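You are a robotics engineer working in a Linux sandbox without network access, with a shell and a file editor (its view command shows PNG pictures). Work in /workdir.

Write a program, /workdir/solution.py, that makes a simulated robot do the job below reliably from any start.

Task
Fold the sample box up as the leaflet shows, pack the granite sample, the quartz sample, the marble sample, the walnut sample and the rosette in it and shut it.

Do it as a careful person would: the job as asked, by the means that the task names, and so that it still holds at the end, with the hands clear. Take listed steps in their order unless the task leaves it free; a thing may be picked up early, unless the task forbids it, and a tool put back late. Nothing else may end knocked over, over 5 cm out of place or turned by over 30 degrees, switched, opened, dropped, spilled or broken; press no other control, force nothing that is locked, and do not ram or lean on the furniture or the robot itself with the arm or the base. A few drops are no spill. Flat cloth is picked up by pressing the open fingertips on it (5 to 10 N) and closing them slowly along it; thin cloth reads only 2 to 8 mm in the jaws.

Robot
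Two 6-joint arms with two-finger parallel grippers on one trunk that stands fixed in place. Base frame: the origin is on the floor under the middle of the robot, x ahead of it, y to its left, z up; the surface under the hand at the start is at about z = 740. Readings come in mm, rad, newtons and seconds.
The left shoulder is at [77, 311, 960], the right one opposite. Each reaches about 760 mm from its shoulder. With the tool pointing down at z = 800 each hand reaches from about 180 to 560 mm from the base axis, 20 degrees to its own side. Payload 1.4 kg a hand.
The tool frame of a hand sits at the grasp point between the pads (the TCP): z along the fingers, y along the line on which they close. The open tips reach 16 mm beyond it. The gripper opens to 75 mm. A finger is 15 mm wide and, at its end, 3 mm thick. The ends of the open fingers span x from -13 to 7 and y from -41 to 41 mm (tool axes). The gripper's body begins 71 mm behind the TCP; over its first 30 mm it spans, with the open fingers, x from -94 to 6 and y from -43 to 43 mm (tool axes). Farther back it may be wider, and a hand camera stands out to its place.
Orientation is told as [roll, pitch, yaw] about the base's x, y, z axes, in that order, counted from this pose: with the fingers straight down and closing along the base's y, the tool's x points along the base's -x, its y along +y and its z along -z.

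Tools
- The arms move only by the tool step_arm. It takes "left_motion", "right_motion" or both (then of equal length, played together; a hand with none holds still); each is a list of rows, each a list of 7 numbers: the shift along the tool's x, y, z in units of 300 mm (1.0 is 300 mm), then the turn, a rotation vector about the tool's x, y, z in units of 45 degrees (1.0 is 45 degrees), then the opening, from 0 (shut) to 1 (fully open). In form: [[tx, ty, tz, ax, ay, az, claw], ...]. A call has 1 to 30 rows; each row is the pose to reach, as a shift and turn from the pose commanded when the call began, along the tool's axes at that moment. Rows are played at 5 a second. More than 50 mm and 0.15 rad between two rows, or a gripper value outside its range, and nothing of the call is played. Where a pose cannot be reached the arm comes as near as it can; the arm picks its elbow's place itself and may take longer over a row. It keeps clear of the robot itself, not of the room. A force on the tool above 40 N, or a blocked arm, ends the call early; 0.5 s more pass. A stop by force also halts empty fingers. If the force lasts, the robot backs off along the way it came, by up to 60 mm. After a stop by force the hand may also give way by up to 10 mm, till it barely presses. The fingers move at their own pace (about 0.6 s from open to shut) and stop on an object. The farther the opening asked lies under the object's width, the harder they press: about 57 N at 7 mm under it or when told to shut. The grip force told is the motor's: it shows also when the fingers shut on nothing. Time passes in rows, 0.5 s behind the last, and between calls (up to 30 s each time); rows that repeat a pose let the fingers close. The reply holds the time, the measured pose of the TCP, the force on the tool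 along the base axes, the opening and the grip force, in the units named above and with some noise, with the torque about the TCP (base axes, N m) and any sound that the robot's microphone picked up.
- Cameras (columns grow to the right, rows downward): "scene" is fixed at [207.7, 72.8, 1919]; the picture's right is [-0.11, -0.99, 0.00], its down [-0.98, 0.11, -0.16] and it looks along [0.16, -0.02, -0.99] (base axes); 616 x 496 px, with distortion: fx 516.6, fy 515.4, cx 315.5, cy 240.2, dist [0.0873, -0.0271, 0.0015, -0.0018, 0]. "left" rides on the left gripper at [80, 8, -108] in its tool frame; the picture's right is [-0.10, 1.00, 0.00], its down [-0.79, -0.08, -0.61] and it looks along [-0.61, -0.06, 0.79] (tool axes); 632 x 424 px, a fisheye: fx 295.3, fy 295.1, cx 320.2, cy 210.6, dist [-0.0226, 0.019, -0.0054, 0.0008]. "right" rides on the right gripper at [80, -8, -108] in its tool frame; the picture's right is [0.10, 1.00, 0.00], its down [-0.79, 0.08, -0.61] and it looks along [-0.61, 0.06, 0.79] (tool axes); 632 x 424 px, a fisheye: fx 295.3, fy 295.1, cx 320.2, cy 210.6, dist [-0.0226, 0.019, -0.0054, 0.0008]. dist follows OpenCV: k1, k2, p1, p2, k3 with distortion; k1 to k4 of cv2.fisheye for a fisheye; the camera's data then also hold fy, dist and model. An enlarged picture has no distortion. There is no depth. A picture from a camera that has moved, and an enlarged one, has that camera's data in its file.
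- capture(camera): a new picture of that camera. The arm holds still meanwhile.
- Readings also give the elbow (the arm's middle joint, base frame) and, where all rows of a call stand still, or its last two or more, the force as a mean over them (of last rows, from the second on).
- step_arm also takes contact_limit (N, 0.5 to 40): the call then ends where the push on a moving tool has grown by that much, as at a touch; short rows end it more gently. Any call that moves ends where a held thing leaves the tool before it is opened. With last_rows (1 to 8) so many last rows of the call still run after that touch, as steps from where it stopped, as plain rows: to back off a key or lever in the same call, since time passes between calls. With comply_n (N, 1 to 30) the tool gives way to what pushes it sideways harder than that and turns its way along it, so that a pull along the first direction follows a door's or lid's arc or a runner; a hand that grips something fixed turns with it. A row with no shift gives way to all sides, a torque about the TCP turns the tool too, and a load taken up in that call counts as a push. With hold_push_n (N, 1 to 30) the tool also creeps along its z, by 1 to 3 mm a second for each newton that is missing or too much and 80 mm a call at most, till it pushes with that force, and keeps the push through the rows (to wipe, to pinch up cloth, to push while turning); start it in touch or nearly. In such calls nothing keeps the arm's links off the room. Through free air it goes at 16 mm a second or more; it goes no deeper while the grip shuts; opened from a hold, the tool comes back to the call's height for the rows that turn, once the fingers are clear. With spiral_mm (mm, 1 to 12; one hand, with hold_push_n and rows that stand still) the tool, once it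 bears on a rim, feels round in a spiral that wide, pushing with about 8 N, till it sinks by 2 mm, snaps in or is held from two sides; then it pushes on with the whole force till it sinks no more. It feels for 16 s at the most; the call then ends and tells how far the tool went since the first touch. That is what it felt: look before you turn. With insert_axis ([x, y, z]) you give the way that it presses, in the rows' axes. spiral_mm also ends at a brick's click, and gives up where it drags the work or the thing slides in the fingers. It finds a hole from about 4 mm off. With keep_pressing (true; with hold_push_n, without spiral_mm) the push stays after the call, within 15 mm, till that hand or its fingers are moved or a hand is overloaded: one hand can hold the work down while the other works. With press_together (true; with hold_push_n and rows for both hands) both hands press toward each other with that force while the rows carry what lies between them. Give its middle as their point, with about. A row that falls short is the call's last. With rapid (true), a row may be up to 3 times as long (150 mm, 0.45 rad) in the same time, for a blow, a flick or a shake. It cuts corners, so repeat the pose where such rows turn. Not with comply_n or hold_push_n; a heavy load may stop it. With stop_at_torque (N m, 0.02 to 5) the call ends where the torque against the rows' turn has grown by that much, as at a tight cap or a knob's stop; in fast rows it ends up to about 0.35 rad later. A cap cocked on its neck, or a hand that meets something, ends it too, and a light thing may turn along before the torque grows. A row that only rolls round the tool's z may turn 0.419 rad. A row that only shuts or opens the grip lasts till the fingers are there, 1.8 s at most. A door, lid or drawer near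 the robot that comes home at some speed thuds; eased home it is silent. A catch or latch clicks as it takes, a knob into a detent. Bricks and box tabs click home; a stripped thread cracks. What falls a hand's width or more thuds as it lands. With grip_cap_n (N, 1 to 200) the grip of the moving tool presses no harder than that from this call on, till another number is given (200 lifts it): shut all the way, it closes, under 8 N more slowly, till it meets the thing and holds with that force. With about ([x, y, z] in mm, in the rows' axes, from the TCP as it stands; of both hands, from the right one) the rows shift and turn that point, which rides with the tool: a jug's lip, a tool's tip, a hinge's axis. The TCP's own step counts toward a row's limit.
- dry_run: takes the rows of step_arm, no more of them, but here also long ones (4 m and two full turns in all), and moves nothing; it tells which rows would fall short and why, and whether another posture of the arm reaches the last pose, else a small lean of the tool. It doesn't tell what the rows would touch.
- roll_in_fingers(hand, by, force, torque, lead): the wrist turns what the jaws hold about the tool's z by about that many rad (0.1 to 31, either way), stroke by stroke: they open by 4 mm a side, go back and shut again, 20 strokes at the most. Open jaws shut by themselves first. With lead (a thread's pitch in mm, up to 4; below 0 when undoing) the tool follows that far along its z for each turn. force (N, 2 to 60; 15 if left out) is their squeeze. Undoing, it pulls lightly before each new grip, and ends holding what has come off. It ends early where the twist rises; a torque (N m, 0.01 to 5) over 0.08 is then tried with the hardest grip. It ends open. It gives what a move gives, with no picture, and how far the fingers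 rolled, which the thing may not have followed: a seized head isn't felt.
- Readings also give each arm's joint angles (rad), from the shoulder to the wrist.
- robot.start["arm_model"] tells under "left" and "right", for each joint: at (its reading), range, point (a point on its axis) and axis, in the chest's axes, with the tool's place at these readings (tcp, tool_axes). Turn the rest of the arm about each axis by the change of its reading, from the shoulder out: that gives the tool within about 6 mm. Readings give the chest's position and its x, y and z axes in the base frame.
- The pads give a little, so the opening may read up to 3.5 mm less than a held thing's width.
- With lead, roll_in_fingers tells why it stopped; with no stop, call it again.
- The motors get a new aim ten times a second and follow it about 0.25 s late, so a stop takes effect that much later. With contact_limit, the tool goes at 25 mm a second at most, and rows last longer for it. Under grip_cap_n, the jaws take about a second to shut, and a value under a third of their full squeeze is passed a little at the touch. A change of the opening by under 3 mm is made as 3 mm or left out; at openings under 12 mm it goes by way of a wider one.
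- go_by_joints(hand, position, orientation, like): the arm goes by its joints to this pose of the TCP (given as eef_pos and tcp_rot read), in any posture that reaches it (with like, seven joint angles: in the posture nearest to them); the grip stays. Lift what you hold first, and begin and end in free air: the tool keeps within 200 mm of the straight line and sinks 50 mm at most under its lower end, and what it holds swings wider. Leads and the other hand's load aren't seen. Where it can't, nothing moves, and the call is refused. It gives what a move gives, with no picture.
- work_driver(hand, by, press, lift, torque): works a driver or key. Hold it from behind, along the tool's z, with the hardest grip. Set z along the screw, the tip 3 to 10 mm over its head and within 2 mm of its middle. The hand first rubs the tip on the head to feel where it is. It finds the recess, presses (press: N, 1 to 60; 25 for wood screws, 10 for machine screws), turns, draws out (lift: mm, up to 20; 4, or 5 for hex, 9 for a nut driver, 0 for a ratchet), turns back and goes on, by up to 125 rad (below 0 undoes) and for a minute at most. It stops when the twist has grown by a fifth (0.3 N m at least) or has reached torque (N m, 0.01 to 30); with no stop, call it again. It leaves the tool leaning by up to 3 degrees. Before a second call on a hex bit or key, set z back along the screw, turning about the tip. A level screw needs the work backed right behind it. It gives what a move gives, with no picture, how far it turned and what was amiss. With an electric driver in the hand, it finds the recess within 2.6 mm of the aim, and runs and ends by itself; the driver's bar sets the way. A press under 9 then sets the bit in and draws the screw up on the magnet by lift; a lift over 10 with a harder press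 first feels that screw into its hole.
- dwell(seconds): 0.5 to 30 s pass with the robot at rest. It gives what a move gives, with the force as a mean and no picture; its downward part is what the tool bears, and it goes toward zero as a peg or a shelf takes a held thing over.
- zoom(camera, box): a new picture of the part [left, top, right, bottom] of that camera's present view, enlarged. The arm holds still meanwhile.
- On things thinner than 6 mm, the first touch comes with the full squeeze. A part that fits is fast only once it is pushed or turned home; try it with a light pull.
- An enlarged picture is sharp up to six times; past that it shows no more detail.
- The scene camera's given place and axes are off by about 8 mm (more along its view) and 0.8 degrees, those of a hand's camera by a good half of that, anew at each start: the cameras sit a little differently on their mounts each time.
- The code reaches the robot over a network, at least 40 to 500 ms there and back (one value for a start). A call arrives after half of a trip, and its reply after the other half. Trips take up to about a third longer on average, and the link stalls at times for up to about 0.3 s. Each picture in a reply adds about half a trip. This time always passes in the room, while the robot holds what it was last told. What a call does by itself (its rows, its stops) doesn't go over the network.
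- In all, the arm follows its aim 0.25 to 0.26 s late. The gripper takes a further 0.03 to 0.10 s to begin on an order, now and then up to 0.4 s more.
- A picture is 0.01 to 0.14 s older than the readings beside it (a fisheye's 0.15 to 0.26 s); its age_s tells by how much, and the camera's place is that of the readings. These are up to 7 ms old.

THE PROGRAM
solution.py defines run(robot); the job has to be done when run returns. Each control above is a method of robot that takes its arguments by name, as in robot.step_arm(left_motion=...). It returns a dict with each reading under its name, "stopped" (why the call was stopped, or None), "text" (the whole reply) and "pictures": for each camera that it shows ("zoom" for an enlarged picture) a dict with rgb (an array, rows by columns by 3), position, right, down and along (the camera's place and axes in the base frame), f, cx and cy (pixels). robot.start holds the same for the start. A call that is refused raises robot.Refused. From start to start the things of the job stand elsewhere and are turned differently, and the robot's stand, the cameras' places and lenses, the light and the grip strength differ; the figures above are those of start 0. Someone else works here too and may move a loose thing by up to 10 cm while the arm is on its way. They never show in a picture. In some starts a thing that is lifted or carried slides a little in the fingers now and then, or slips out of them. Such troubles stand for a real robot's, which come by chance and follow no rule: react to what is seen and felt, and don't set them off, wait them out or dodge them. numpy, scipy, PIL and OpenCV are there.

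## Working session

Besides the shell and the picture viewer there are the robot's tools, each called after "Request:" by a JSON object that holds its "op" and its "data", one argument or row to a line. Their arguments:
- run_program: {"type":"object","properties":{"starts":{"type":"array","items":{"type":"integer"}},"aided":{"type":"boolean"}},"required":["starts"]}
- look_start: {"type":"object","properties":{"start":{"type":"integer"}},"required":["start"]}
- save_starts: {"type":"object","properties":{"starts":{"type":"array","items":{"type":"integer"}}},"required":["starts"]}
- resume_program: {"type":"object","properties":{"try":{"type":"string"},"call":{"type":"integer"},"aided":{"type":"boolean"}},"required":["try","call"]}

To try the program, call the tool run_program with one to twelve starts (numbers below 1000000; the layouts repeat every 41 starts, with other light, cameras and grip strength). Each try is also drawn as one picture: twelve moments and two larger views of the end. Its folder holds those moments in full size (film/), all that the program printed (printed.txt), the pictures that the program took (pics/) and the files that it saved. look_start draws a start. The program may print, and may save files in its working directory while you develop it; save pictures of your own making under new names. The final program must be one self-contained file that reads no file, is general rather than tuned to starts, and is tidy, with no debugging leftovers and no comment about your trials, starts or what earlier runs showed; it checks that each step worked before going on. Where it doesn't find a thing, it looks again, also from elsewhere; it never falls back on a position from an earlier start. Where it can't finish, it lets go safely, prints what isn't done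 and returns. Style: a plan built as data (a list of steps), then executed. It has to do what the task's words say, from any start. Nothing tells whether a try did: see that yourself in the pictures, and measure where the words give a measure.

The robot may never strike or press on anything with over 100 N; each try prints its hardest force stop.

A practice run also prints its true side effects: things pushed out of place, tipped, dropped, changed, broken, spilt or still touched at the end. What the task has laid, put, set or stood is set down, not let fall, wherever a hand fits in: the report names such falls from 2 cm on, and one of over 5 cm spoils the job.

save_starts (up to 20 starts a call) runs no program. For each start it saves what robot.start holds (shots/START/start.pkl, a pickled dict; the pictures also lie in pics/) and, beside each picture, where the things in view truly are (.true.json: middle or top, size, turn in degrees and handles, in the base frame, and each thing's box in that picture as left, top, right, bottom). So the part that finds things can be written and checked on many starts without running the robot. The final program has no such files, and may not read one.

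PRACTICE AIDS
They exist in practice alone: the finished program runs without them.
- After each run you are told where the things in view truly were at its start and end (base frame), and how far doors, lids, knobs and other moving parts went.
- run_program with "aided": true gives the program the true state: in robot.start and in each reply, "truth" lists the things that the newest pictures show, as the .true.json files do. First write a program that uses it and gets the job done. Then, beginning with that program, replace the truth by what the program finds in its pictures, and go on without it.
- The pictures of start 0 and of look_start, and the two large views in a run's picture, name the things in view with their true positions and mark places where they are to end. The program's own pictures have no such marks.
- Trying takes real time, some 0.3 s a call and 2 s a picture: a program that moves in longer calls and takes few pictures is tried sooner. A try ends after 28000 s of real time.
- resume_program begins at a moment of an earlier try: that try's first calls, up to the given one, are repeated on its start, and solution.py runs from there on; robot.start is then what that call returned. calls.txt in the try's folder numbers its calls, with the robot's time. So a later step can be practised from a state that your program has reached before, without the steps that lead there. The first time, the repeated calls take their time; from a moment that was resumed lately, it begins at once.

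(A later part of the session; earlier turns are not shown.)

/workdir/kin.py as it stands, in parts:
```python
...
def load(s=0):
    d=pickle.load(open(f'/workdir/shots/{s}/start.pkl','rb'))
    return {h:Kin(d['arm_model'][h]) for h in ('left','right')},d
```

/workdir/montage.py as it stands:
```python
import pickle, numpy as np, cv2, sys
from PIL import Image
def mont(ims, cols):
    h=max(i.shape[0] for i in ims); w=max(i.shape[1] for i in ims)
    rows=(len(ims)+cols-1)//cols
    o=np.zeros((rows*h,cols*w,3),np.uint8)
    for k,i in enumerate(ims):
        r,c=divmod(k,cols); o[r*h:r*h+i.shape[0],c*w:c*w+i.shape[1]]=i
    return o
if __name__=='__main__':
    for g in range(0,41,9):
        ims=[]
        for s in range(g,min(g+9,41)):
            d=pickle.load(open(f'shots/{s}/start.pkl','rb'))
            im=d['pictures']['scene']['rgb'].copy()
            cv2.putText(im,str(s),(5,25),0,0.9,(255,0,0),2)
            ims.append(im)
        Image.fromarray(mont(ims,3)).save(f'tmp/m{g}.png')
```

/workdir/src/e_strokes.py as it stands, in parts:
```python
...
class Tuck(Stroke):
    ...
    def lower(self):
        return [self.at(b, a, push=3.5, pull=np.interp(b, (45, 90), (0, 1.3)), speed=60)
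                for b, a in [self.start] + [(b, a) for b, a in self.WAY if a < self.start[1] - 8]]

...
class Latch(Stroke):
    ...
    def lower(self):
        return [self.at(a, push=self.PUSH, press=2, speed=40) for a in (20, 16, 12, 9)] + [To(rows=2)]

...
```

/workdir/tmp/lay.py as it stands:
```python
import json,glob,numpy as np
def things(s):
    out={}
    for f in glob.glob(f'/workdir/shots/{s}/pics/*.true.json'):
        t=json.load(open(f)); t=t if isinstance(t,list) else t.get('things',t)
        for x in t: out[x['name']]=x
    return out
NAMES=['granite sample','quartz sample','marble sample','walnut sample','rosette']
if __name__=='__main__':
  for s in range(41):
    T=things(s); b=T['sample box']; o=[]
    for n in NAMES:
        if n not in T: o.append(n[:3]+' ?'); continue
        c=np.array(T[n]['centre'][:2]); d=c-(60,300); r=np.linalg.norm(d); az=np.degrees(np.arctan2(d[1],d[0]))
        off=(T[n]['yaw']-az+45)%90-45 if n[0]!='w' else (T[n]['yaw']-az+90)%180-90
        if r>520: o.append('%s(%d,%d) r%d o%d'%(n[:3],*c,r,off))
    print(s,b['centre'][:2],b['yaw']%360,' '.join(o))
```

```bash
cd /workdir && cat src/h_job.py && cat src/dev.py
```

```text
# ----------------------------------------------------------------- the job

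PARK = {hand: Pose((235, s * 480, 960), rz(-s * 50) @ TOOL_DOWN) for hand, s in (("left", 1), ("right", -1))}
RAISED = 13.0    # a panel that stands off the table by this angle can be forked


def differ(a, b):
    """How far the corners of the box lie apart at two poses."""
    return norm(a.p - b.p) + 2 * abs(wrap(a.yaw() - b.yaw()))


class Job:
    def __init__(self, robot):
        self.body = Body(robot)
        self.arms = self.body.arms
        self.scene = Scene(self.arms)
        self.eyes = Eyes(self.body, self.scene)
        self.coming = []

    # Moving about

    def way_room(self, hand, stops, gap, laden):
        """The room along a way by the joints: at its tightest, and at its two ends."""
        scene, other = self.scene, self.arms[OTHER[hand]]
        stops = np.clip(stops, LOWEST + 1, HIGHEST - 1)
        q = np.concatenate([np.linspace(a, b, 10) for a, b in zip(stops, stops[1:])]) + self.arms[hand].offset
        tools, body = tool_at(hand, q), balls(hand, q)
        rooms = [apart(body, balls(other.name, other.q + other.offset)), (scene.off_furniture(body) - BALL_RADII).min(-1),
                 tools.p[:, 2] - TABLE_Z - 40]
        if scene.box:
            card = tools.inv().spread(scene.box @ card_points(scene.angles))
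            rooms.append(off_hand(card, 50 if laden else gap).min(-1))
            if laden:
                rooms.append(outside(card, vec(-42, -30, -10), vec(42, 30, 22)).min(-1))
        rooms = np.array(rooms)
        return (rooms - np.minimum(rooms[:, [0, -1]].min(1) - 3, 20)[:, None]).min()

    def travel(self, hand, goal, gap=None, laden=False):
        """Takes a hand through free air."""
        arm = self.arms[hand]
        gap = arm.gap if gap is None else gap
        start, end = arm.q_goal, arm.solve(goal)
        ways = [[end]]
        for height in (870, 930, 1000, 1080):
            first, last = (arm.solve(p.shifted(UP * max(0, height - p.p[2]))) for p in (arm.goal, goal))
            ways += [[first, last, end], [first, arm.solve(PARK[hand].shifted(UP * max(0, height - 960))), last, end]]
        ways = ways[:1] + ways[1::2] + ways[2::2]
        rooms = [self.way_room(hand, [start] + way, gap, laden) for way in ways]
        stop = self.body.move({hand: self.body.swing(hand, ways[np.argmax(np.minimum(rooms, 0))], gap) + [To(rows=2)]}, rapid=not laden)
        if arm.in_doubt and not stop:
            self.body.wait(0.6)
            arm.recover_aim()
            stop = self.body.move({hand: [To(goal, gap, rows=2)]})
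        return stop

    def park(self, *hands):
        for hand in hands or HANDS:
            if norm(self.arms[hand].goal.p - PARK[hand].p) > 20:
                self.travel(hand, PARK[hand])

    def hover(self, hand, stroke):
        """Takes a hand to where a stroke begins and looks; tells whether the box is about where it was thought to be."""
        box, first = self.scene.box, stroke.keys()[0]
        stop = self.travel(hand, box @ first.pose, first.gap)
        self.eyes.check_box(hand)
        return not stop and differ(box, self.scene.box) < 25

    def play(self, hand, way, box=None, cap=200):
        return self.body.move({hand: way}, box or self.scene.box, grip_cap_n=cap)

    # Making room

    def carry(self, hand, pick, boxes):
        self.park(OTHER[hand])
        if not self.hover(hand, self.scene.handles()[pick]):
            return False
        handle, end = self.scene.handles()[pick], boxes[-1]
        way = [to.placed(self.scene.box) for to in handle.land()] + [handle.at(out=2).placed(box) for box in boxes[1:]]
        stop = self.play(hand, way + [handle.at(rows=3).placed(end)], Pose())
        self.scene.box = self.arms[hand].pose @ handle.at().pose.inv()
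        self.scene.box = on_table(*self.scene.box.p[:2], self.scene.box.yaw())
        self.play(hand, handle.leave())
        self.eyes.check_box(hand)
        return not stop and differ(end, self.scene.box) < 30

    def arrange(self, step):
        """Finds a hand with room for the step, carrying the box where it must."""
        scene = self.scene
        for attempt in range(6):
            act = step.act(scene.angles)
            cast = scene.cast(act, scene.box)
            if cast.score > (9 if attempt == 0 else -5) and cast.room > 7:
                break
            legs = scene.carrying(act, self.wishes(step))
            if legs is None and cast.room <= TIGHT and scene.samples:
                self.clear_away()
            elif not legs:
                break
            else:
                all(self.carry(*leg) for leg in legs)
        else:
            cast = scene.cast(step.act(scene.angles), scene.box)
        if cast.room <= 0:
            raise Trouble("no hand has room for it")
        return cast

    def wishes(self, step):
        angles, acts = self.scene.angles, []
        for before, after in zip([step] + self.coming, self.coming[:3]):
            angles = {**angles, **before.leaves}
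            acts.append(after.act(angles))
        return acts

    def begin(self, step):
        """Has the helping hand hold the box and the main hand hover; gives the main hand and the strokes."""
        for _ in range(4):
            cast = self.arrange(step)
            hand, helper = cast.hand, OTHER[cast.hand]

            def strokes():
                return [kinds[i] for kinds, i in zip(step.kinds(self.scene.angles), cast.picks)]

            if len(cast.picks) > 1:
                self.park(hand)
                if not self.hover(helper, strokes()[1]):
                    continue
                holder = strokes()[1]
                self.play(helper, holder.land())
                self.hover(hand, strokes()[0])
                return hand, [strokes()[0], holder] + strokes()[2:]
            self.park(helper)
            if self.hover(hand, strokes()[0]):
                return hand, strokes()
        raise Trouble("the box does not stay in its place")

    def finish(self, hand, stroke, holder=None):
        box = self.scene.box
        self.play(hand, stroke.leave())
        if holder:
            self.play(OTHER[hand], holder.leave(), box)

    # Folding

    def flip(self, step):
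        hand, (flip,) = self.begin(step)
        roll = 0
        stop = self.play(hand, flip.land()) or self.play(hand, [To(gap=0)], cap=flip.SQUEEZE)
        if not stop and flip.gripped(self.arms[hand].width):
            for k in (1, 2):
                stop = stop or self.play(hand, flip.roll(roll, k * flip.ROLL / 2), cap=flip.SQUEEZE + k % 2)
                roll = roll if stop else k * flip.ROLL / 2
        self.play(hand, flip.leave(roll))
        self.eyes.check_box(hand, step.leaves)

    def crease(self, step):
        """Forks a panel, bends it over, holds it there till the crease has set and lets it spring back."""
        hand, strokes = self.begin(step)
        if not self.play(hand, strokes[0].fork() + strokes[0].bend()):
            self.body.wait(4)
        self.finish(hand, *strokes)
        self.eyes.check_box(hand, step.leaves)

    def backing(self, hand, roll, box, finger=1):
        """Where the tip of the finger that backs the front wall is."""
        arm = self.arms[hand]
        return box.inv() @ (arm.pose @ vec(0, finger * roll.side * arm.width / 2, 16))

    def back_up(self, hand, roll, gap, load):
        """Plays a waypoint of the beak and moves its aim till the backing fingertip holds the wall upright."""
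        for _ in range(4):
            if self.play(hand, [roll.beak(gap, load)]):
                return False
            miss = -84 - self.backing(hand, roll, self.scene.box)[1]
            print(gap, load, 'lead', roll.lead, tip(self, hand, vec(0, roll.side * self.arms[hand].width / 2, 16)))
            if abs(miss) < 2.5:
                return True
            roll.lead += 0.8 * miss
        return False

    def roll(self, step):
        hand, (roll, holder, *pinches, second) = self.begin(step)
        first = next(pinch for pinch in pinches if pinch.name != second.name)
        helper, box, self.body.heard = OTHER[hand], self.scene.box, ""
        N = lambda h, text: (print(tip(self, hand, vec(0, roll.side * self.arms[hand].width / 2, 16)), '|', tip(self, helper)), self.eyes.note(h, text))
        self.play(hand, roll.land() + roll.stand())
        ok = self.back_up(hand, roll, 70, 0) and not self.play(hand, [roll.beak(24, 0)]) and self.back_up(hand, roll, 24, 1)
        N(hand, "beak")
        if not ok or abs(self.backing(hand, roll, box)[2] - 38) > 11: raise Trouble('beak')
        self.play(helper, holder.leave())
        self.scene.angles.update(roll.moves)
        self.travel(helper, box @ first.keys()[0].pose, first.keys()[0].gap)
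        self.play(helper, first.land())
        N(helper, "A")
        self.play(helper, first.leave())
        self.travel(helper, box @ second.keys()[0].pose, second.keys()[0].gap)
        self.play(helper, second.land(10))
        N(helper, "B")
        save_state(self, 'B', hand, roll, second)
        self.roll2(step, hand, roll, second)

    def roll2(self, step, hand, roll, second):
        helper = OTHER[hand]
        N = lambda h, text: (print(tip(self, hand, vec(0, -roll.side * self.arms[hand].width / 2, 16))), self.eyes.note(h, text))
        roll.lead = 0
        self.play(hand, roll.roll())
        N(hand, "rolled")
        self.play(helper, second.leave())
        self.park(helper)
        height = 60
        for press in (16, 24, 24, 30, 30, 30, 30, 30):
            self.play(hand, [roll.push(height - 5, press)])
            self.body.wait(1)
            height = self.backing(hand, roll, self.scene.box, -1)[2]
            N(hand, "pushed %d" % press)
            if height < 35:
                break
        self.play(hand, [roll.palm(0, 22, rows=6)])
        N(hand, "squeezed " + self.body.heard)
        for k in range(11):
            self.play(hand, [To(rows=1)])
            self.play(hand, [roll.palm(0, 30)], cap=7)
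            self.body.wait(3.5)
            N(hand, "pressed " + self.body.heard)
        self.finish(hand, roll)
        self.eyes.check_box(hand, step.leaves)

    # Packing

    def reach_for(self, hand, name, stroke):
        """Takes a hand to where a stroke on a sample begins and looks; tells whether the sample is still about there."""
        place, first = self.scene.samples[name], stroke.keys()[0]
        self.park(OTHER[hand])
        stop = self.travel(hand, place @ first.pose, first.gap)
        self.eyes.check_sample(hand, name)
        return not stop and name in self.scene.samples and differ(place, self.scene.samples[name]) < 30

    def slide(self, name, least_y=-999):
        way = self.scene.sliding(name, least_y)
        if way is None:
            return False
        hand, slide = way
        if self.reach_for(hand, name, slide):
            place = self.scene.samples[name]
            self.play(hand, slide.draw(), place)
            print(tip(self, hand), 'slide', name, place.p, place.yaw(), '->', place @ (slide.way * slide.length), 'lean', np.degrees(np.arccos(-slide.R[2, 2])))
            self.eyes.note(hand, 'drawn')
            self.play(hand, slide.leave(), place)
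            self.scene.samples[name] = place @ Pose(slide.way * slide.length)
            self.eyes.check_sample(hand, name)
            print('  now', self.scene.samples[name].p, self.scene.samples[name].yaw())
        return True

    def pack(self, step):
        name, scene, arm = step.sample, self.scene, self.arms["left"]
        self.arrange(step)
        grips = scene.grips(name)
        if grips is None:
            self.slide(name)
            return
        take, put = grips
        if not self.reach_for("left", name, take):
            return
        place = scene.samples[name]
        self.play("left", [take.at(22, OPEN), take.at(0, OPEN, speed=80), take.at(0, take.width + 6, rows=2)], place)
        self.play("left", [To(gap=0), take.at(0), take.at(68, speed=100)], place, take.FORCE)
        print(tip(self, 'left'))
        if abs(arm.width - take.width + 1) < 5:
            del scene.samples[name]
            self.travel("left", scene.box @ put.keys()[0].pose, laden=True)
            self.eyes.check_box("left")
            self.play("left", [put.at(65), put.at(8, speed=100), put.at(-2, speed=40), To(rows=2)], cap=take.FORCE)
            print(tip(self, 'left'))
            self.eyes.note("left", 'put')
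            self.play("left", [put.at(0, put.width + 7, rows=3), put.at(25, put.width + 7, speed=80), put.at(75, put.width)])
        self.eyes.check_sample("left", name)

    # Shutting

    def steer(self, tucks, goals, leads, rounds):
        """Plays a waypoint of both hands and moves their aims till the fingertips are there."""
        box = self.scene.box
        for _ in range(rounds):
            if self.body.move({h: [goals[h].placed(Pose(leads[h])), To(rows=2)] for h in tucks}, box):
                return False
            misses = {h: goals[h].pose @ TIP - box.inv() @ (self.arms[h].pose @ TIP) for h in tucks}
            print('   ', *[(h[0], misses[h], leads[h]) for h in HANDS])
            for h in tucks:
                leads[h] = np.clip(leads[h] + misses[h] * (0.9, 0.7, 0.7), -22, 22)
            if max(np.abs(m * (2, 1, 1)).max() for m in misses.values()) < 3:
                break
        return True


class Step:
    """One step of the plan: what does it, its strokes (the main one first) and the angles that it is to leave."""

    def __init__(self, title, do, kinds, leaves, least, tries=4):
        self.title, self.do, self.kinds, self.leaves, self.least, self.tries = title, do, kinds, leaves, least, tries

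    def act(self, angles):
        return Act(angles, *self.kinds(angles))

    def done(self, scene):
        return all(scene.angles[name] >= angle for name, angle in self.least.items())


def bend_steps(title, name, least):
    return [Step(title, Job.flip, lambda angles: [Flip.kinds(name, angles)], {name: 16}, {name: RAISED}, 7),
            Step(title, Job.crease, lambda angles: [Bend.kinds(name, angles)], {name: 70}, {name: least})]


def ear_step(name):
    return Step(f"fold the {name} in", Job.crease, lambda angles: [Twist.kinds(name, angles), Hold.kinds((-25, 0, 25))], {name: 63}, {name: 52})


class PackStep(Step):
    def __init__(self, name):
        super().__init__(f"pack the {name}", Job.pack, lambda angles: [Put.kinds(name)], {}, {}, 10)
        self.sample = name

    def done(self, scene):
        return self.sample in scene.packed


def roll_kinds(angles):
    right, left = (Pinch.kinds(side + " side", angles, (95,), (-50, -25, 0, 25, 50)) for side in SIDES)
    return [Roll.kinds(angles), Hold.kinds((20, 40)), right, left, right + left]


def make_plan(sides):
    plan = []
    for side in sides:
        plan += bend_steps(f"fold the {side} side up", side + " side", 61)
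    plan += bend_steps("crease the inner wall", "inner wall", 58)
    for name in (sides[0] + " lid wing", sides[1] + " lid wing", "lid flap"):
        plan += bend_steps(f"crease the {name}", name, 61)
    plan += [ear_step(f"{side} {end} ear") for end in ("front", "back") for side in sides]
    plan += [Step("lift the back wall", Job.crease, lambda angles: [Heave.kinds(angles), Hold.kinds((-40, -10))],
                  {"back wall": 34}, {"back wall": 29}),
             Step("fold the back wall up", Job.crease, lambda angles: [Shove.kinds(angles), Hold.kinds((-58, -45))],
                  {"back wall": 52}, {"back wall": 47}),
             Step("fold the front wall up", Job.crease, lambda angles: [Raise.kinds(angles), Hold.kinds((10, 35))],
                  {"front wall": 36}, {"front wall": 26}),
             Step("roll the inner wall in", Job.roll, roll_kinds,
                  {"front wall": 90, "wall top": 85, "inner wall": 95, "right side": 89, "left side": 89}, {"front wall": 84, "wall top": 68}, 1)]
    plan += [PackStep(name) for name in SAMPLES]
    return plan


# ---- development helpers
import pickle, os, time
np.set_printoptions(precision=1, suppress=True, linewidth=200)
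SHORT = {'right side': 'RS', 'left side': 'LS', 'right front ear': 'RFE', 'left front ear': 'LFE', 'right back ear': 'RBE', 'left back ear': 'LBE',
         'front wall': 'FW', 'wall top': 'WT', 'inner wall': 'IW', 'back wall': 'BW', 'lid': 'LID', 'lid flap': 'FLAP', 'right lid wing': 'RW', 'left lid wing': 'LW'}
def truth_line(reply):
    o = []
    for t in reply.get('truth', []):
        n = t['name'][11:]
        if t['name'] == 'sample box': o.insert(0, 'box %s y%d t%s' % ([int(c) for c in t['centre']], t['yaw'] % 360, t['tilt']))
        elif n in SHORT and abs(t['now']) > 1.5: o.append('%s=%.0f' % (SHORT[n], t['now']))
    return ' '.join(o)
class Counter:
    def __init__(self, robot, n=0):
        self._r, self.n, self.start, self.Refused = robot, n, robot.start, robot.Refused
    def __getattr__(self, name):
        def call(**kw):
            try:
                r = getattr(self._r, name)(**kw)
            finally:
                self.n += 1
            self.last = r
            if name in ('zoom', 'capture') and 'heard' in r['text']: print('  <%d %s heard %s>' % (self.n, name, r.get('heard')))
            odd = [l for l in r["text"].split("\n") if not l.startswith("stopped") and name in ('step_arm', 'go_by_joints', 'dwell') and not l.startswith(('time_s', 'left_', 'right_', 'chest ')) and 'joints allow a turn' not in l and 'stops so far' not in l]
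            if odd or r['stopped']: print('  <%d %s of %d rows: %s | %s>' % (self.n, name, len(kw.get('left_motion') or kw.get('right_motion') or ()), str(r["stopped"])[:75], " / ".join(odd)[:90]))
            return r
        return call
class _P(pickle.Pickler):
    def persistent_id(self, o):
        if isinstance(o, Counter): return 'robot'
        if (isinstance(o, type) or callable(o)) and globals().get(getattr(o, '__name__', '')) is o and getattr(o, '__module__', '') == __name__: return o.__name__
def save_state(job, note='', *things):
    robot = job.body.robot; coming, job.coming = job.coming, []
    _P(open('state_%d.pkl' % robot.n, 'wb')).dump((job,) + things); job.coming = coming
    print('[state %d t=%.0f] %s' % (robot.n, robot.last.get('time_s', -1), note))
def load_state(robot, run, call):
    robot = Counter(robot, call); robot.last = robot.start
    class U(pickle.Unpickler):
        def persistent_load(self, i): return robot if i == 'robot' else globals()[i]
    out = U(open('/workdir/runs/%s/state_%d.pkl' % (run, call), 'rb')).load()
    return out if len(out) > 1 else out[0]
def tip(job, h, point=(0, 0, 16)):
    a, F = job.arms[h], job.scene.box
    d = a.told.inv() @ a.aim
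    return '%s tip %s goal %s F %s w %.1f g %.0f off %.0f/%.2f' % (h[0], F.inv() @ (a.pose @ point), F.inv() @ (a.goal @ point), F.R.T @ a.force, a.width, a.grip, norm(d.p), norm(log_rot(d.R)))
class TruthEyes:
    def __init__(self, body, scene):
        self.body, self.scene, self.fix, self.now, self.B = body, scene, Pose(), {}, None
        self.read(body.robot.start); self.use()
    def read(self, r):
        T = {t['name']: t for t in r['truth']}
        self.now.update({n[11:]: t['now'] for n, t in T.items() if 'now' in t})
        self.things = {n: T[n] for n in SAMPLES if n in T}
        self.T = T
        if 'sample box' not in T: return
        a, b = [(0, 0)], [T['sample box']['centre'][:2]]
        for n in ('right side', 'left side', 'front wall', 'back wall'):
            if 'sample box ' + n in T: a.append(PANELS[n].crease[:2]); b.append(T['sample box ' + n]['pivot'][:2])
        a, b = np.array(a, float), np.array(b, float)
        yaw = T['sample box']['yaw']
        if len(a) >= 4:
            za, zb = (a - a.mean(0)) @ (1, 1j), (b - b.mean(0)) @ (1, 1j)
            yaw = yaw + 0.7 * wrap(np.degrees(np.angle((zb * za.conj()).sum())) - yaw)
        p = b.mean(0) - rz(yaw)[:2, :2] @ a.mean(0)
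        self.B = on_table(p[0], p[1], yaw)
        self.T = T
    def infer(self):
        T = self.T
        if 'sample box back wall' not in T and 'sample box lid' in T:
            y, z = (self.B.inv() @ T['sample box lid']['pivot'])[1:] - (81.6, 1.5)
            self.now['back wall'] = float(np.degrees(np.arctan2(z, y)))
    def use(self):
        self.infer()
        self.scene.box = self.fix @ self.B; self.scene.angles.update(self.now)
        for n, t in self.things.items():
            P = self.fix @ on_table(*t['centre'][:2], t['yaw']); inb = self.scene.box.inv() @ P
            if not hasattr(self.scene, 'packed'): self.scene.packed = {}
            if abs(inb.p[0]) < 96 and abs(inb.p[1]) < 80 and t['centre'][2] < 775:
                self.scene.packed[n] = inb; self.scene.samples.pop(n, None)
            elif t['centre'][2] < 751.5: self.scene.samples[n] = P
    def log(self, h, note, quiet=False):
        body = self.body; v = body.look(h); r = body.robot.last; a = body.arms[h]
        before = (self.scene.box.p, self.scene.box.R, dict(self.scene.angles))
        self.read(r); B = self.fix @ self.B
        if not quiet: print('#%d %s %s: %s' % (body.robot.n, h, note, truth_line(r)))
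        pickle.dump(dict(picture=r['pictures'][h], pose=(v.pose.p, v.pose.R), q=a.q, width=a.width, hand=h, note=note, truth=r['truth'], now=dict(self.now), before=before,
                         B=(B.p, B.R), fix=(self.fix.p, self.fix.R), tools={k: (b.pose.p, b.pose.R, b.width, b.q + b.offset) for k, b in body.arms.items()}), open('look_%03d.pkl' % body.robot.n, 'wb'))
        return v
    def check_box(self, h, expected=None):
        self.log(h, str(expected or 'hover'), not expected); self.use()
    def check_sample(self, h, name):
        self.log(h, name, True); self.use()
        if name in self.scene.packed: print('packed', name, self.scene.packed[name].p, '%.0f' % self.scene.packed[name].yaw(), self.things.get(name, {}).get('centre'))
    def note(self, h, text, w=230):
        if not NOTES: return
        r = self.body.robot.zoom(camera=h, box=[320 - w, 424 - w * 1.34, 320 + w, 424]); self.read(r)
        print('#%d %s %s: %s' % (self.body.robot.n, h, text, truth_line(r)))
    def snap(self, note='', size=450, at=(0, 0, 20)):
        v, B = self.view, self.B
        u = v.project(B @ vec(*at)); w = size * v.focal[0] / np.linalg.norm(B.p - v.pose.p) / 2
        r = self.body.robot.zoom(camera='scene', box=[float(np.clip(c, 0, m)) for c, m in zip((u[0] - w, u[1] - w * .8, u[0] + w, u[1] + w * .8), (616, 496, 616, 496))])
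        print('#%d %s: %s' % (self.body.robot.n, note, truth_line(r))); self.read(r)
NOTES = True
def dev_calibrate(job):
    body, blank, shots = job.body, job.scene.box, []
    job.park()
    for h in HANDS:
        arm = body.arms[h]
        c = blank.p
        az = np.degrees(np.arctan2(c[1] - SHOULDER[h][1], c[0] - 60))
        for roll, pitch, spin, dist in ((0, -5, 0, 300), (-25, -10, 30, 230), (25, -20, 80, 260), (-20, 10, 95, 300), (0, -30, 0, 280), (25, -10, -30, 230), (20, 10, -95, 300), (-25, -20, -80, 260)):
            R = rz(az) @ rx(roll) @ ry(pitch) @ rz(spin) @ TOOL_DOWN
            best = None
            for k in range(8):
                d = R @ unit([-0.45, 0, 0.89])
                cam = c - d * dist - rz(az) @ vec(20 * k, 0, 0)
                P = Pose(cam - R @ vec(80, 0, -108), R)
                P.p[2] = max(P.p[2], 830)
                if job.scene.arm_room(h, arm.solve(P)) > 6: best = P; break
            if best is None: continue
            job.travel(h, best); body.wait(0.5)
            seen, H, n = fit_blank(job.eyes.log(h, 'cal', True), blank)
            if n > 60: shots.append((h, arm.q.copy(), seen, H))
        job.park(h)
    place, miss = calibrate(body.arms, shots, blank)
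    print('cal', len(shots), miss, place.p, place.yaw(), [a.offset for a in body.arms.values()])
    job.eyes.fix = place @ blank.inv(); job.eyes.use()
def dev_job(robot, edge, leaf):
    job = Job(Counter(robot)); job.eyes = TruthEyes(job.body, job.scene); job.eyes.view = View(robot.start['pictures']['scene'])
    job.scene.edge, job.scene.leaflet = edge, Pose((leaf[0], leaf[1], TABLE_Z), rz(leaf[2]) @ ry(-60))
    dev_calibrate(job)
    sc = job.scene
    job.sides = sorted(SIDES, key=lambda d: -sc.cast(Act(sc.angles, Flip.kinds(d + ' side', sc.angles)), sc.box).score)
    return job
def dev_run(job, first=0, last=None):
    plan = make_plan(job.sides)
    for i, step in list(enumerate(plan))[first:last]:
        job.coming = plan[i + 1:]
        save_state(job, 'before step %d %s' % (i, step.title))
        for _ in range(step.tries):
            if step.done(job.scene): break
            step.do(job, step)
        if not step.done(job.scene):
            print('FAILED', step.title); break
    save_state(job, 'end')
```

```bash
cd /workdir && ls runs | tail -5; ls runs/076_start39 runs/076_start39/pics | head -50; cat show.py; ls start0/pics
```

```text
072_start39
073_start39
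074_start39
075_start39
076_start39
runs/076_start39:
calls.txt
film
film.png
look_549.pkl
look_551.pkl
look_583.pkl
look_584.pkl
pics
printed.txt
solution.py
state_580.pkl
state_584.pkl

runs/076_start39/pics:
616_right.json
616_right.png
618_right.json
618_right.png
620_left.json
620_left.png
625_zoom.json
625_zoom.png
627_zoom.json
627_zoom.png
629_zoom.json
629_zoom.png
631_zoom.json
631_zoom.png
633_zoom.json
633_zoom.png
635_zoom.json
635_zoom.png
637_zoom.json
637_zoom.png
639_zoom.json
639_zoom.png
641_zoom.json
641_zoom.png
643_zoom.json
643_zoom.png
645_zoom.json
645_zoom.png
647_zoom.json
647_zoom.png
649_zoom.json
649_zoom.png
651_zoom.json
651_zoom.png
652_left.json
import sys,glob,os
from montage import *
run=glob.glob(f'runs/{sys.argv[1]}*')[0]; cols=int(sys.argv[2]); scale=float(sys.argv[3])
allp=sorted(glob.glob(f'{run}/pics/*.png'))
calls=[l.split()[0] for l in open(f'{run}/calls.txt') if l.split()[-1] in ('capture','zoom')]
name=dict(zip(allp[::-1],calls[::-1])); by={c:f for f,c in name.items()}
a=sys.argv[4:]
if a and a[0].isdigit(): fs=[by[n] for n in a]
elif a and a[0][0]=='-': fs=allp[int(a[0]):]
elif a: fs=sorted(glob.glob(f'{run}/'+a[0]))
else: fs=[f for f in allp if not os.path.basename(f).startswith('000')]
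ims=[]
for f in fs:
    im=cv2.resize(np.array(Image.open(f).convert('RGB')),None,fx=scale,fy=scale,interpolation=cv2.INTER_AREA)
    cv2.putText(im,name.get(f,os.path.basename(f)[:-4]),(3,16),0,0.55,(255,0,0),2); ims.append(im)
Image.fromarray(mont(ims,cols)).save('tmp/a.png'); print(len(ims))
000_left.json
000_left.png
000_right.json
000_right.png
000_scene.json
000_scene.png
```

```bash
cd /workdir && python3 show.py 076 4 0.6 -14; ls shots/39 shots/39/pics 2>/dev/null; python3 - <<'E'
import pickle
d=pickle.load(open('runs/076_start39/look_583.pkl','rb'))
for t in d['truth']: print({k:v for k,v in t.items() if k not in('box',)})
E
```

```text
14
shots/39:
pics
start.pkl

shots/39/pics:
000_left.json
000_left.png
000_left.true.json
000_right.json
000_right.png
000_right.true.json
000_scene.json
000_scene.png
000_scene.true.json
{'name': 'sample box', 'centre': [365.0, -30.0, 741.0], 'size': [193.0, 163.0, 3.0], 'yaw': -96.0, 'tilt': 0, 'foot_top_z': [740.0, 743.0]}
{'name': 'granite sample', 'centre': [405.0, 22.0, 753.0], 'size': [50.0, 50.0, 20.0], 'yaw': -7.0, 'tilt': 0, 'foot_top_z': [743.0, 763.0]}
{'name': 'sample box inside', 'top': [366.0, -31.0, 743.0], 'size': [166.0, 126.0], 'yaw': -96.0}
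{'name': 'quartz sample', 'centre': [398.0, -38.0, 753.0], 'size': [50.0, 50.0, 20.0], 'yaw': -97.0, 'tilt': 0, 'foot_top_z': [743.0, 763.0]}
{'name': 'marble sample', 'centre': [390.0, -93.0, 753.0], 'size': [50.0, 50.0, 20.0], 'yaw': -7.0, 'tilt': 0, 'foot_top_z': [743.0, 763.0]}
{'name': 'walnut sample', 'centre': [343.0, 16.0, 752.0], 'size': [70.0, 45.0, 19.0], 'yaw': -97.0, 'tilt': 0, 'foot_top_z': [743.0, 762.0]}
{'name': 'rosette', 'centre': [331.0, -69.0, 753.0], 'size': [56.0, 56.0, 20.0], 'yaw': -97.0, 'tilt': 0, 'foot_top_z': [743.0, 762.0]}
{'name': 'sample box right side', 'centre': [354.0, -127.0, 767.0], 'moves': 'turns', 'axis': [-0.99, 0.11, 0.0], 'pivot': [354.0, -126.0, 741.0], 'now': 88.8, 'shut_open': [90.0, 0.0]}
{'name': 'sample box left side', 'centre': [375.0, 66.0, 767.0], 'moves': 'turns', 'axis': [0.99, -0.11, 0.0], 'pivot': [375.0, 66.0, 741.0], 'now': 88.8, 'shut_open': [90.0, 0.0]}
{'name': 'sample box right back ear', 'centre': [439.0, -108.0, 768.0], 'handles': [[444.0, -86.0, 764.0]], 'moves': 'turns', 'axis': [0.0, -0.02, 1.0], 'pivot': [432.0, -135.0, 768.0], 'now': 82.7, 'shut_open': [90.0, 0.0]}
{'name': 'sample box left back ear', 'centre': [453.0, 29.0, 768.0], 'handles': [[454.0, 7.0, 758.0]], 'moves': 'turns', 'axis': [0.0, -0.02, -1.0], 'pivot': [453.0, 58.0, 768.0], 'now': 82.8, 'shut_open': [90.0, 0.0]}
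{'name': 'sample box right lid wing', 'centre': [542.0, -149.0, 819.0], 'handles': [[545.0, -155.0, 837.0]], 'moves': 'turns', 'axis': [-0.89, 0.1, -0.45], 'pivot': [548.0, -143.0, 801.0], 'now': 70.0, 'shut_open': [90.0, 0.0]}
{'name': 'sample box left lid wing', 'centre': [563.0, 47.0, 819.0], 'handles': [[568.0, 51.0, 837.0]], 'moves': 'turns', 'axis': [0.89, -0.1, 0.45], 'pivot': [568.0, 40.0, 801.0], 'now': 70.8, 'shut_open': [90.0, 0.0]}
{'name': 'sample box right front ear', 'centre': [279.0, -89.0, 768.0], 'handles': [[282.0, -67.0, 764.0]], 'moves': 'turns', 'axis': [0.0, 0.02, -1.0], 'pivot': [276.0, -118.0, 768.0], 'now': 89.6, 'shut_open': [90.0, 0.0]}
{'name': 'sample box back wall', 'centre': [468.0, -42.0, 754.0], 'moves': 'turns', 'axis': [-0.11, -0.99, 0.0], 'pivot': [446.0, -39.0, 741.0], 'now': 29.4, 'shut_open': [90.0, 0.0]}
{'name': 'sample box wall top', 'centre': [287.0, -22.0, 793.0], 'moves': 'turns', 'axis': [0.11, 0.99, 0.0], 'pivot': [283.0, -21.0, 792.0], 'now': 81.3, 'shut_open': [90.0, 0.0]}
```

View /workdir/tmp/a.png

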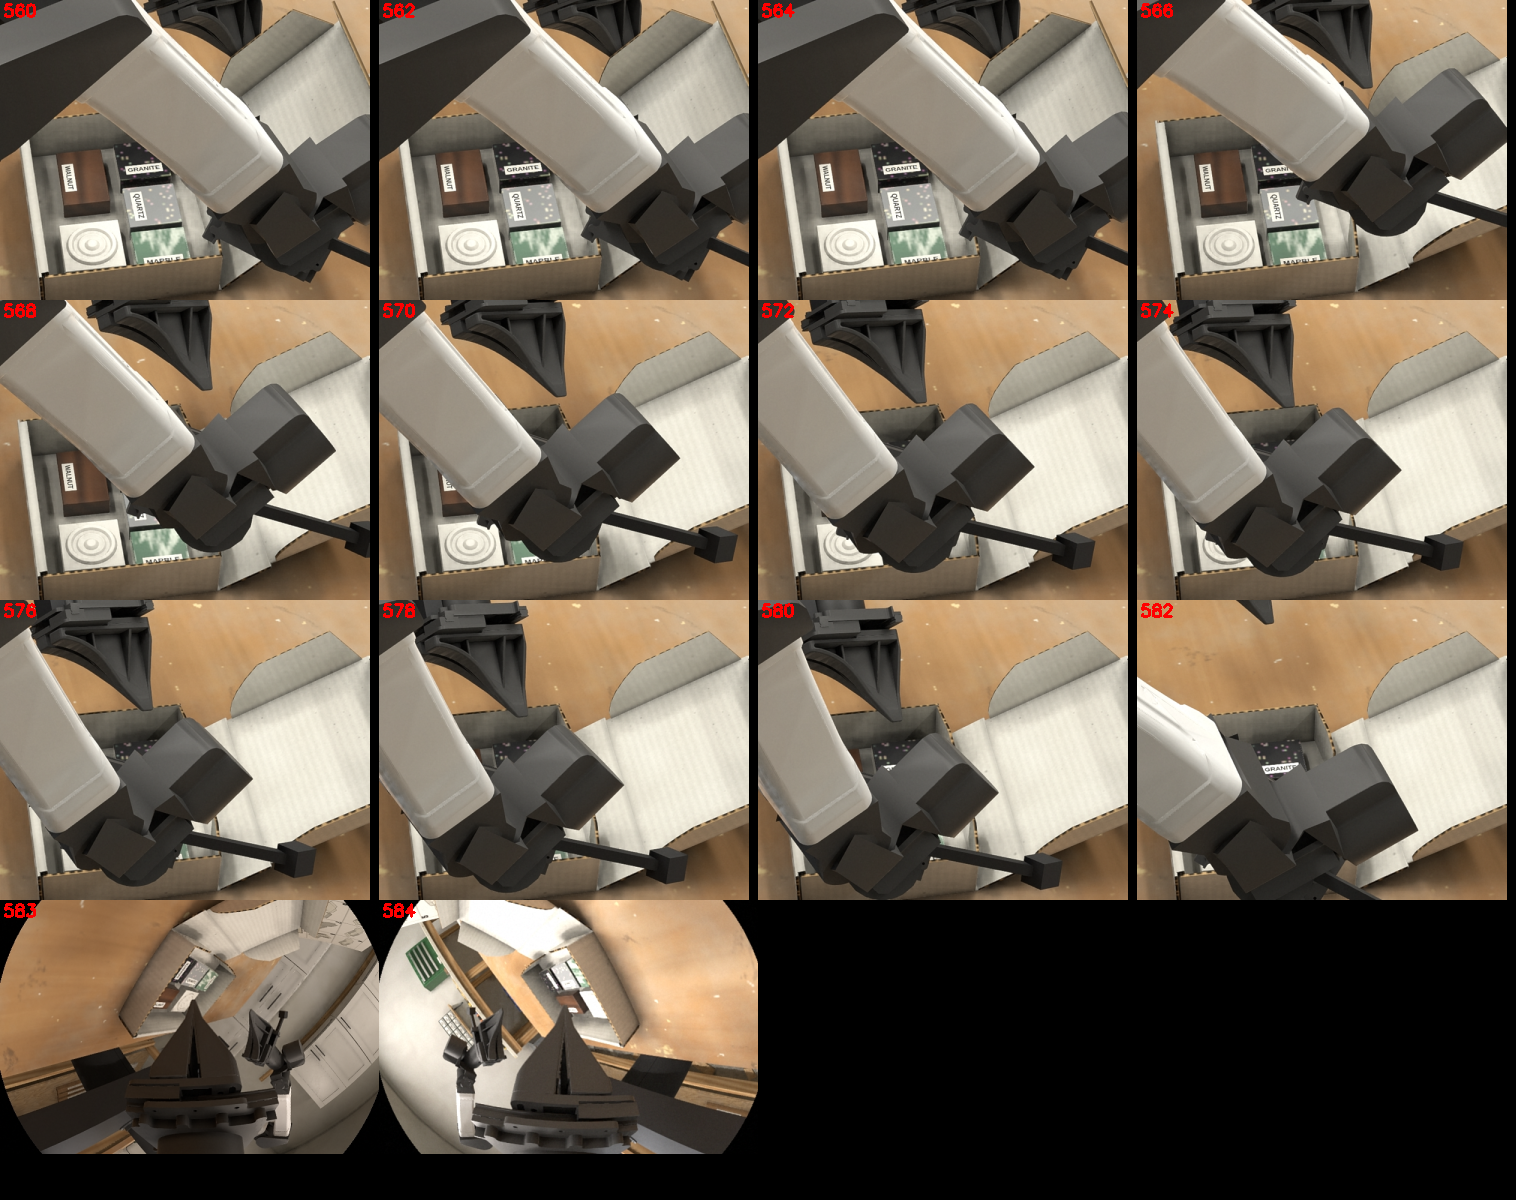

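```bash
cd /workdir
cat tmp/lib.py; sed -n 1,95p src/a_base.py
```

```text
import glob,time,sys
sys.path.insert(0,'/workdir/tmp')
exec(''.join(open(f).read() for f in sorted(glob.glob('/workdir/src/[a-z]_*.py'))))
np.set_printoptions(precision=1, suppress=True, linewidth=220)
from lay import things
class FakeArm: offset=np.zeros(6)
def scene_of(s, edge=195, leaf=(639,-178,4)):
    T=things(s); sc=Scene({h:FakeArm for h in HANDS}); b=T['sample box']
    sc.box=on_table(*b['centre'][:2], b['yaw']); sc.edge=edge
    sc.leaflet=Pose((leaf[0],leaf[1],TABLE_Z), rz(leaf[2])@ry(-60))
    sc.samples={n:on_table(*T[n]['centre'][:2],T[n]['yaw']) for n in SAMPLES if n in T}
    return sc
from itertools import groupby, product

import numpy as np
import cv2
from scipy import ndimage
from scipy.optimize import least_squares
from scipy.sparse import csgraph, csr_matrix
from scipy.spatial.transform import Rotation

HANDS = ("left", "right")
OTHER = {"left": "right", "right": "left"}
TABLE_Z = 740.0
UP = np.array([0.0, 0.0, 1.0])
TOOL_DOWN = np.diag([-1.0, 1.0, -1.0])


class Trouble(Exception):
    """A step did not work."""


# ---------------------------------------------------------------- geometry

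def vec(*v):
    return np.array(v, float)


def unit(v):
    v = np.asarray(v, float)
    return v / np.linalg.norm(v, axis=-1, keepdims=True)


def norm(v):
    return np.linalg.norm(v, axis=-1)


def sin(deg):
    return np.sin(np.radians(deg))


def cos(deg):
    return np.cos(np.radians(deg))


def wrap(deg, period=360.0):
    return (deg + period / 2) % period - period / 2


def rot(v):
    """Rotation matrix of a rotation vector."""
    return cv2.Rodrigues(np.asarray(v, float))[0]


def log_rot(R):
    return Rotation.from_matrix(R).as_rotvec()


def about(axis, deg):
    """Rotation matrices about a unit axis, for one angle or an array of them."""
    K = np.cross(np.eye(3), axis)
    deg = np.asarray(deg, float)[..., None, None]
    return np.eye(3) + sin(deg) * K + (1 - cos(deg)) * (K @ K)


def rx(deg):
    return about((1, 0, 0), deg)


def ry(deg):
    return about((0, 1, 0), deg)


def rz(deg):
    return about((0, 0, 1), deg)


class Pose:
    """A place and a set of axes, or an array of them. `a @ b` chains poses, `a @ points` maps points."""

    def __init__(self, p=(0, 0, 0), R=None):
        self.p = np.array(p, float)
        self.R = np.eye(3) if R is None else np.array(R, float)

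    @staticmethod
    def stack(poses):
        return Pose([a.p for a in poses], [a.R for a in poses])

    def __getitem__(self, index):
        return Pose(self.p[index], self.R[index])

    def __matmul__(self, other):
        if isinstance(other, Pose):
            return Pose(self @ other.p, self.R @ other.R)
        if self.R.ndim == 2:
            return np.asarray(other, float) @ self.R.T + self.p
        return np.einsum("...ij,...j->...i", self.R, np.asarray(other, float)) + self.p
```

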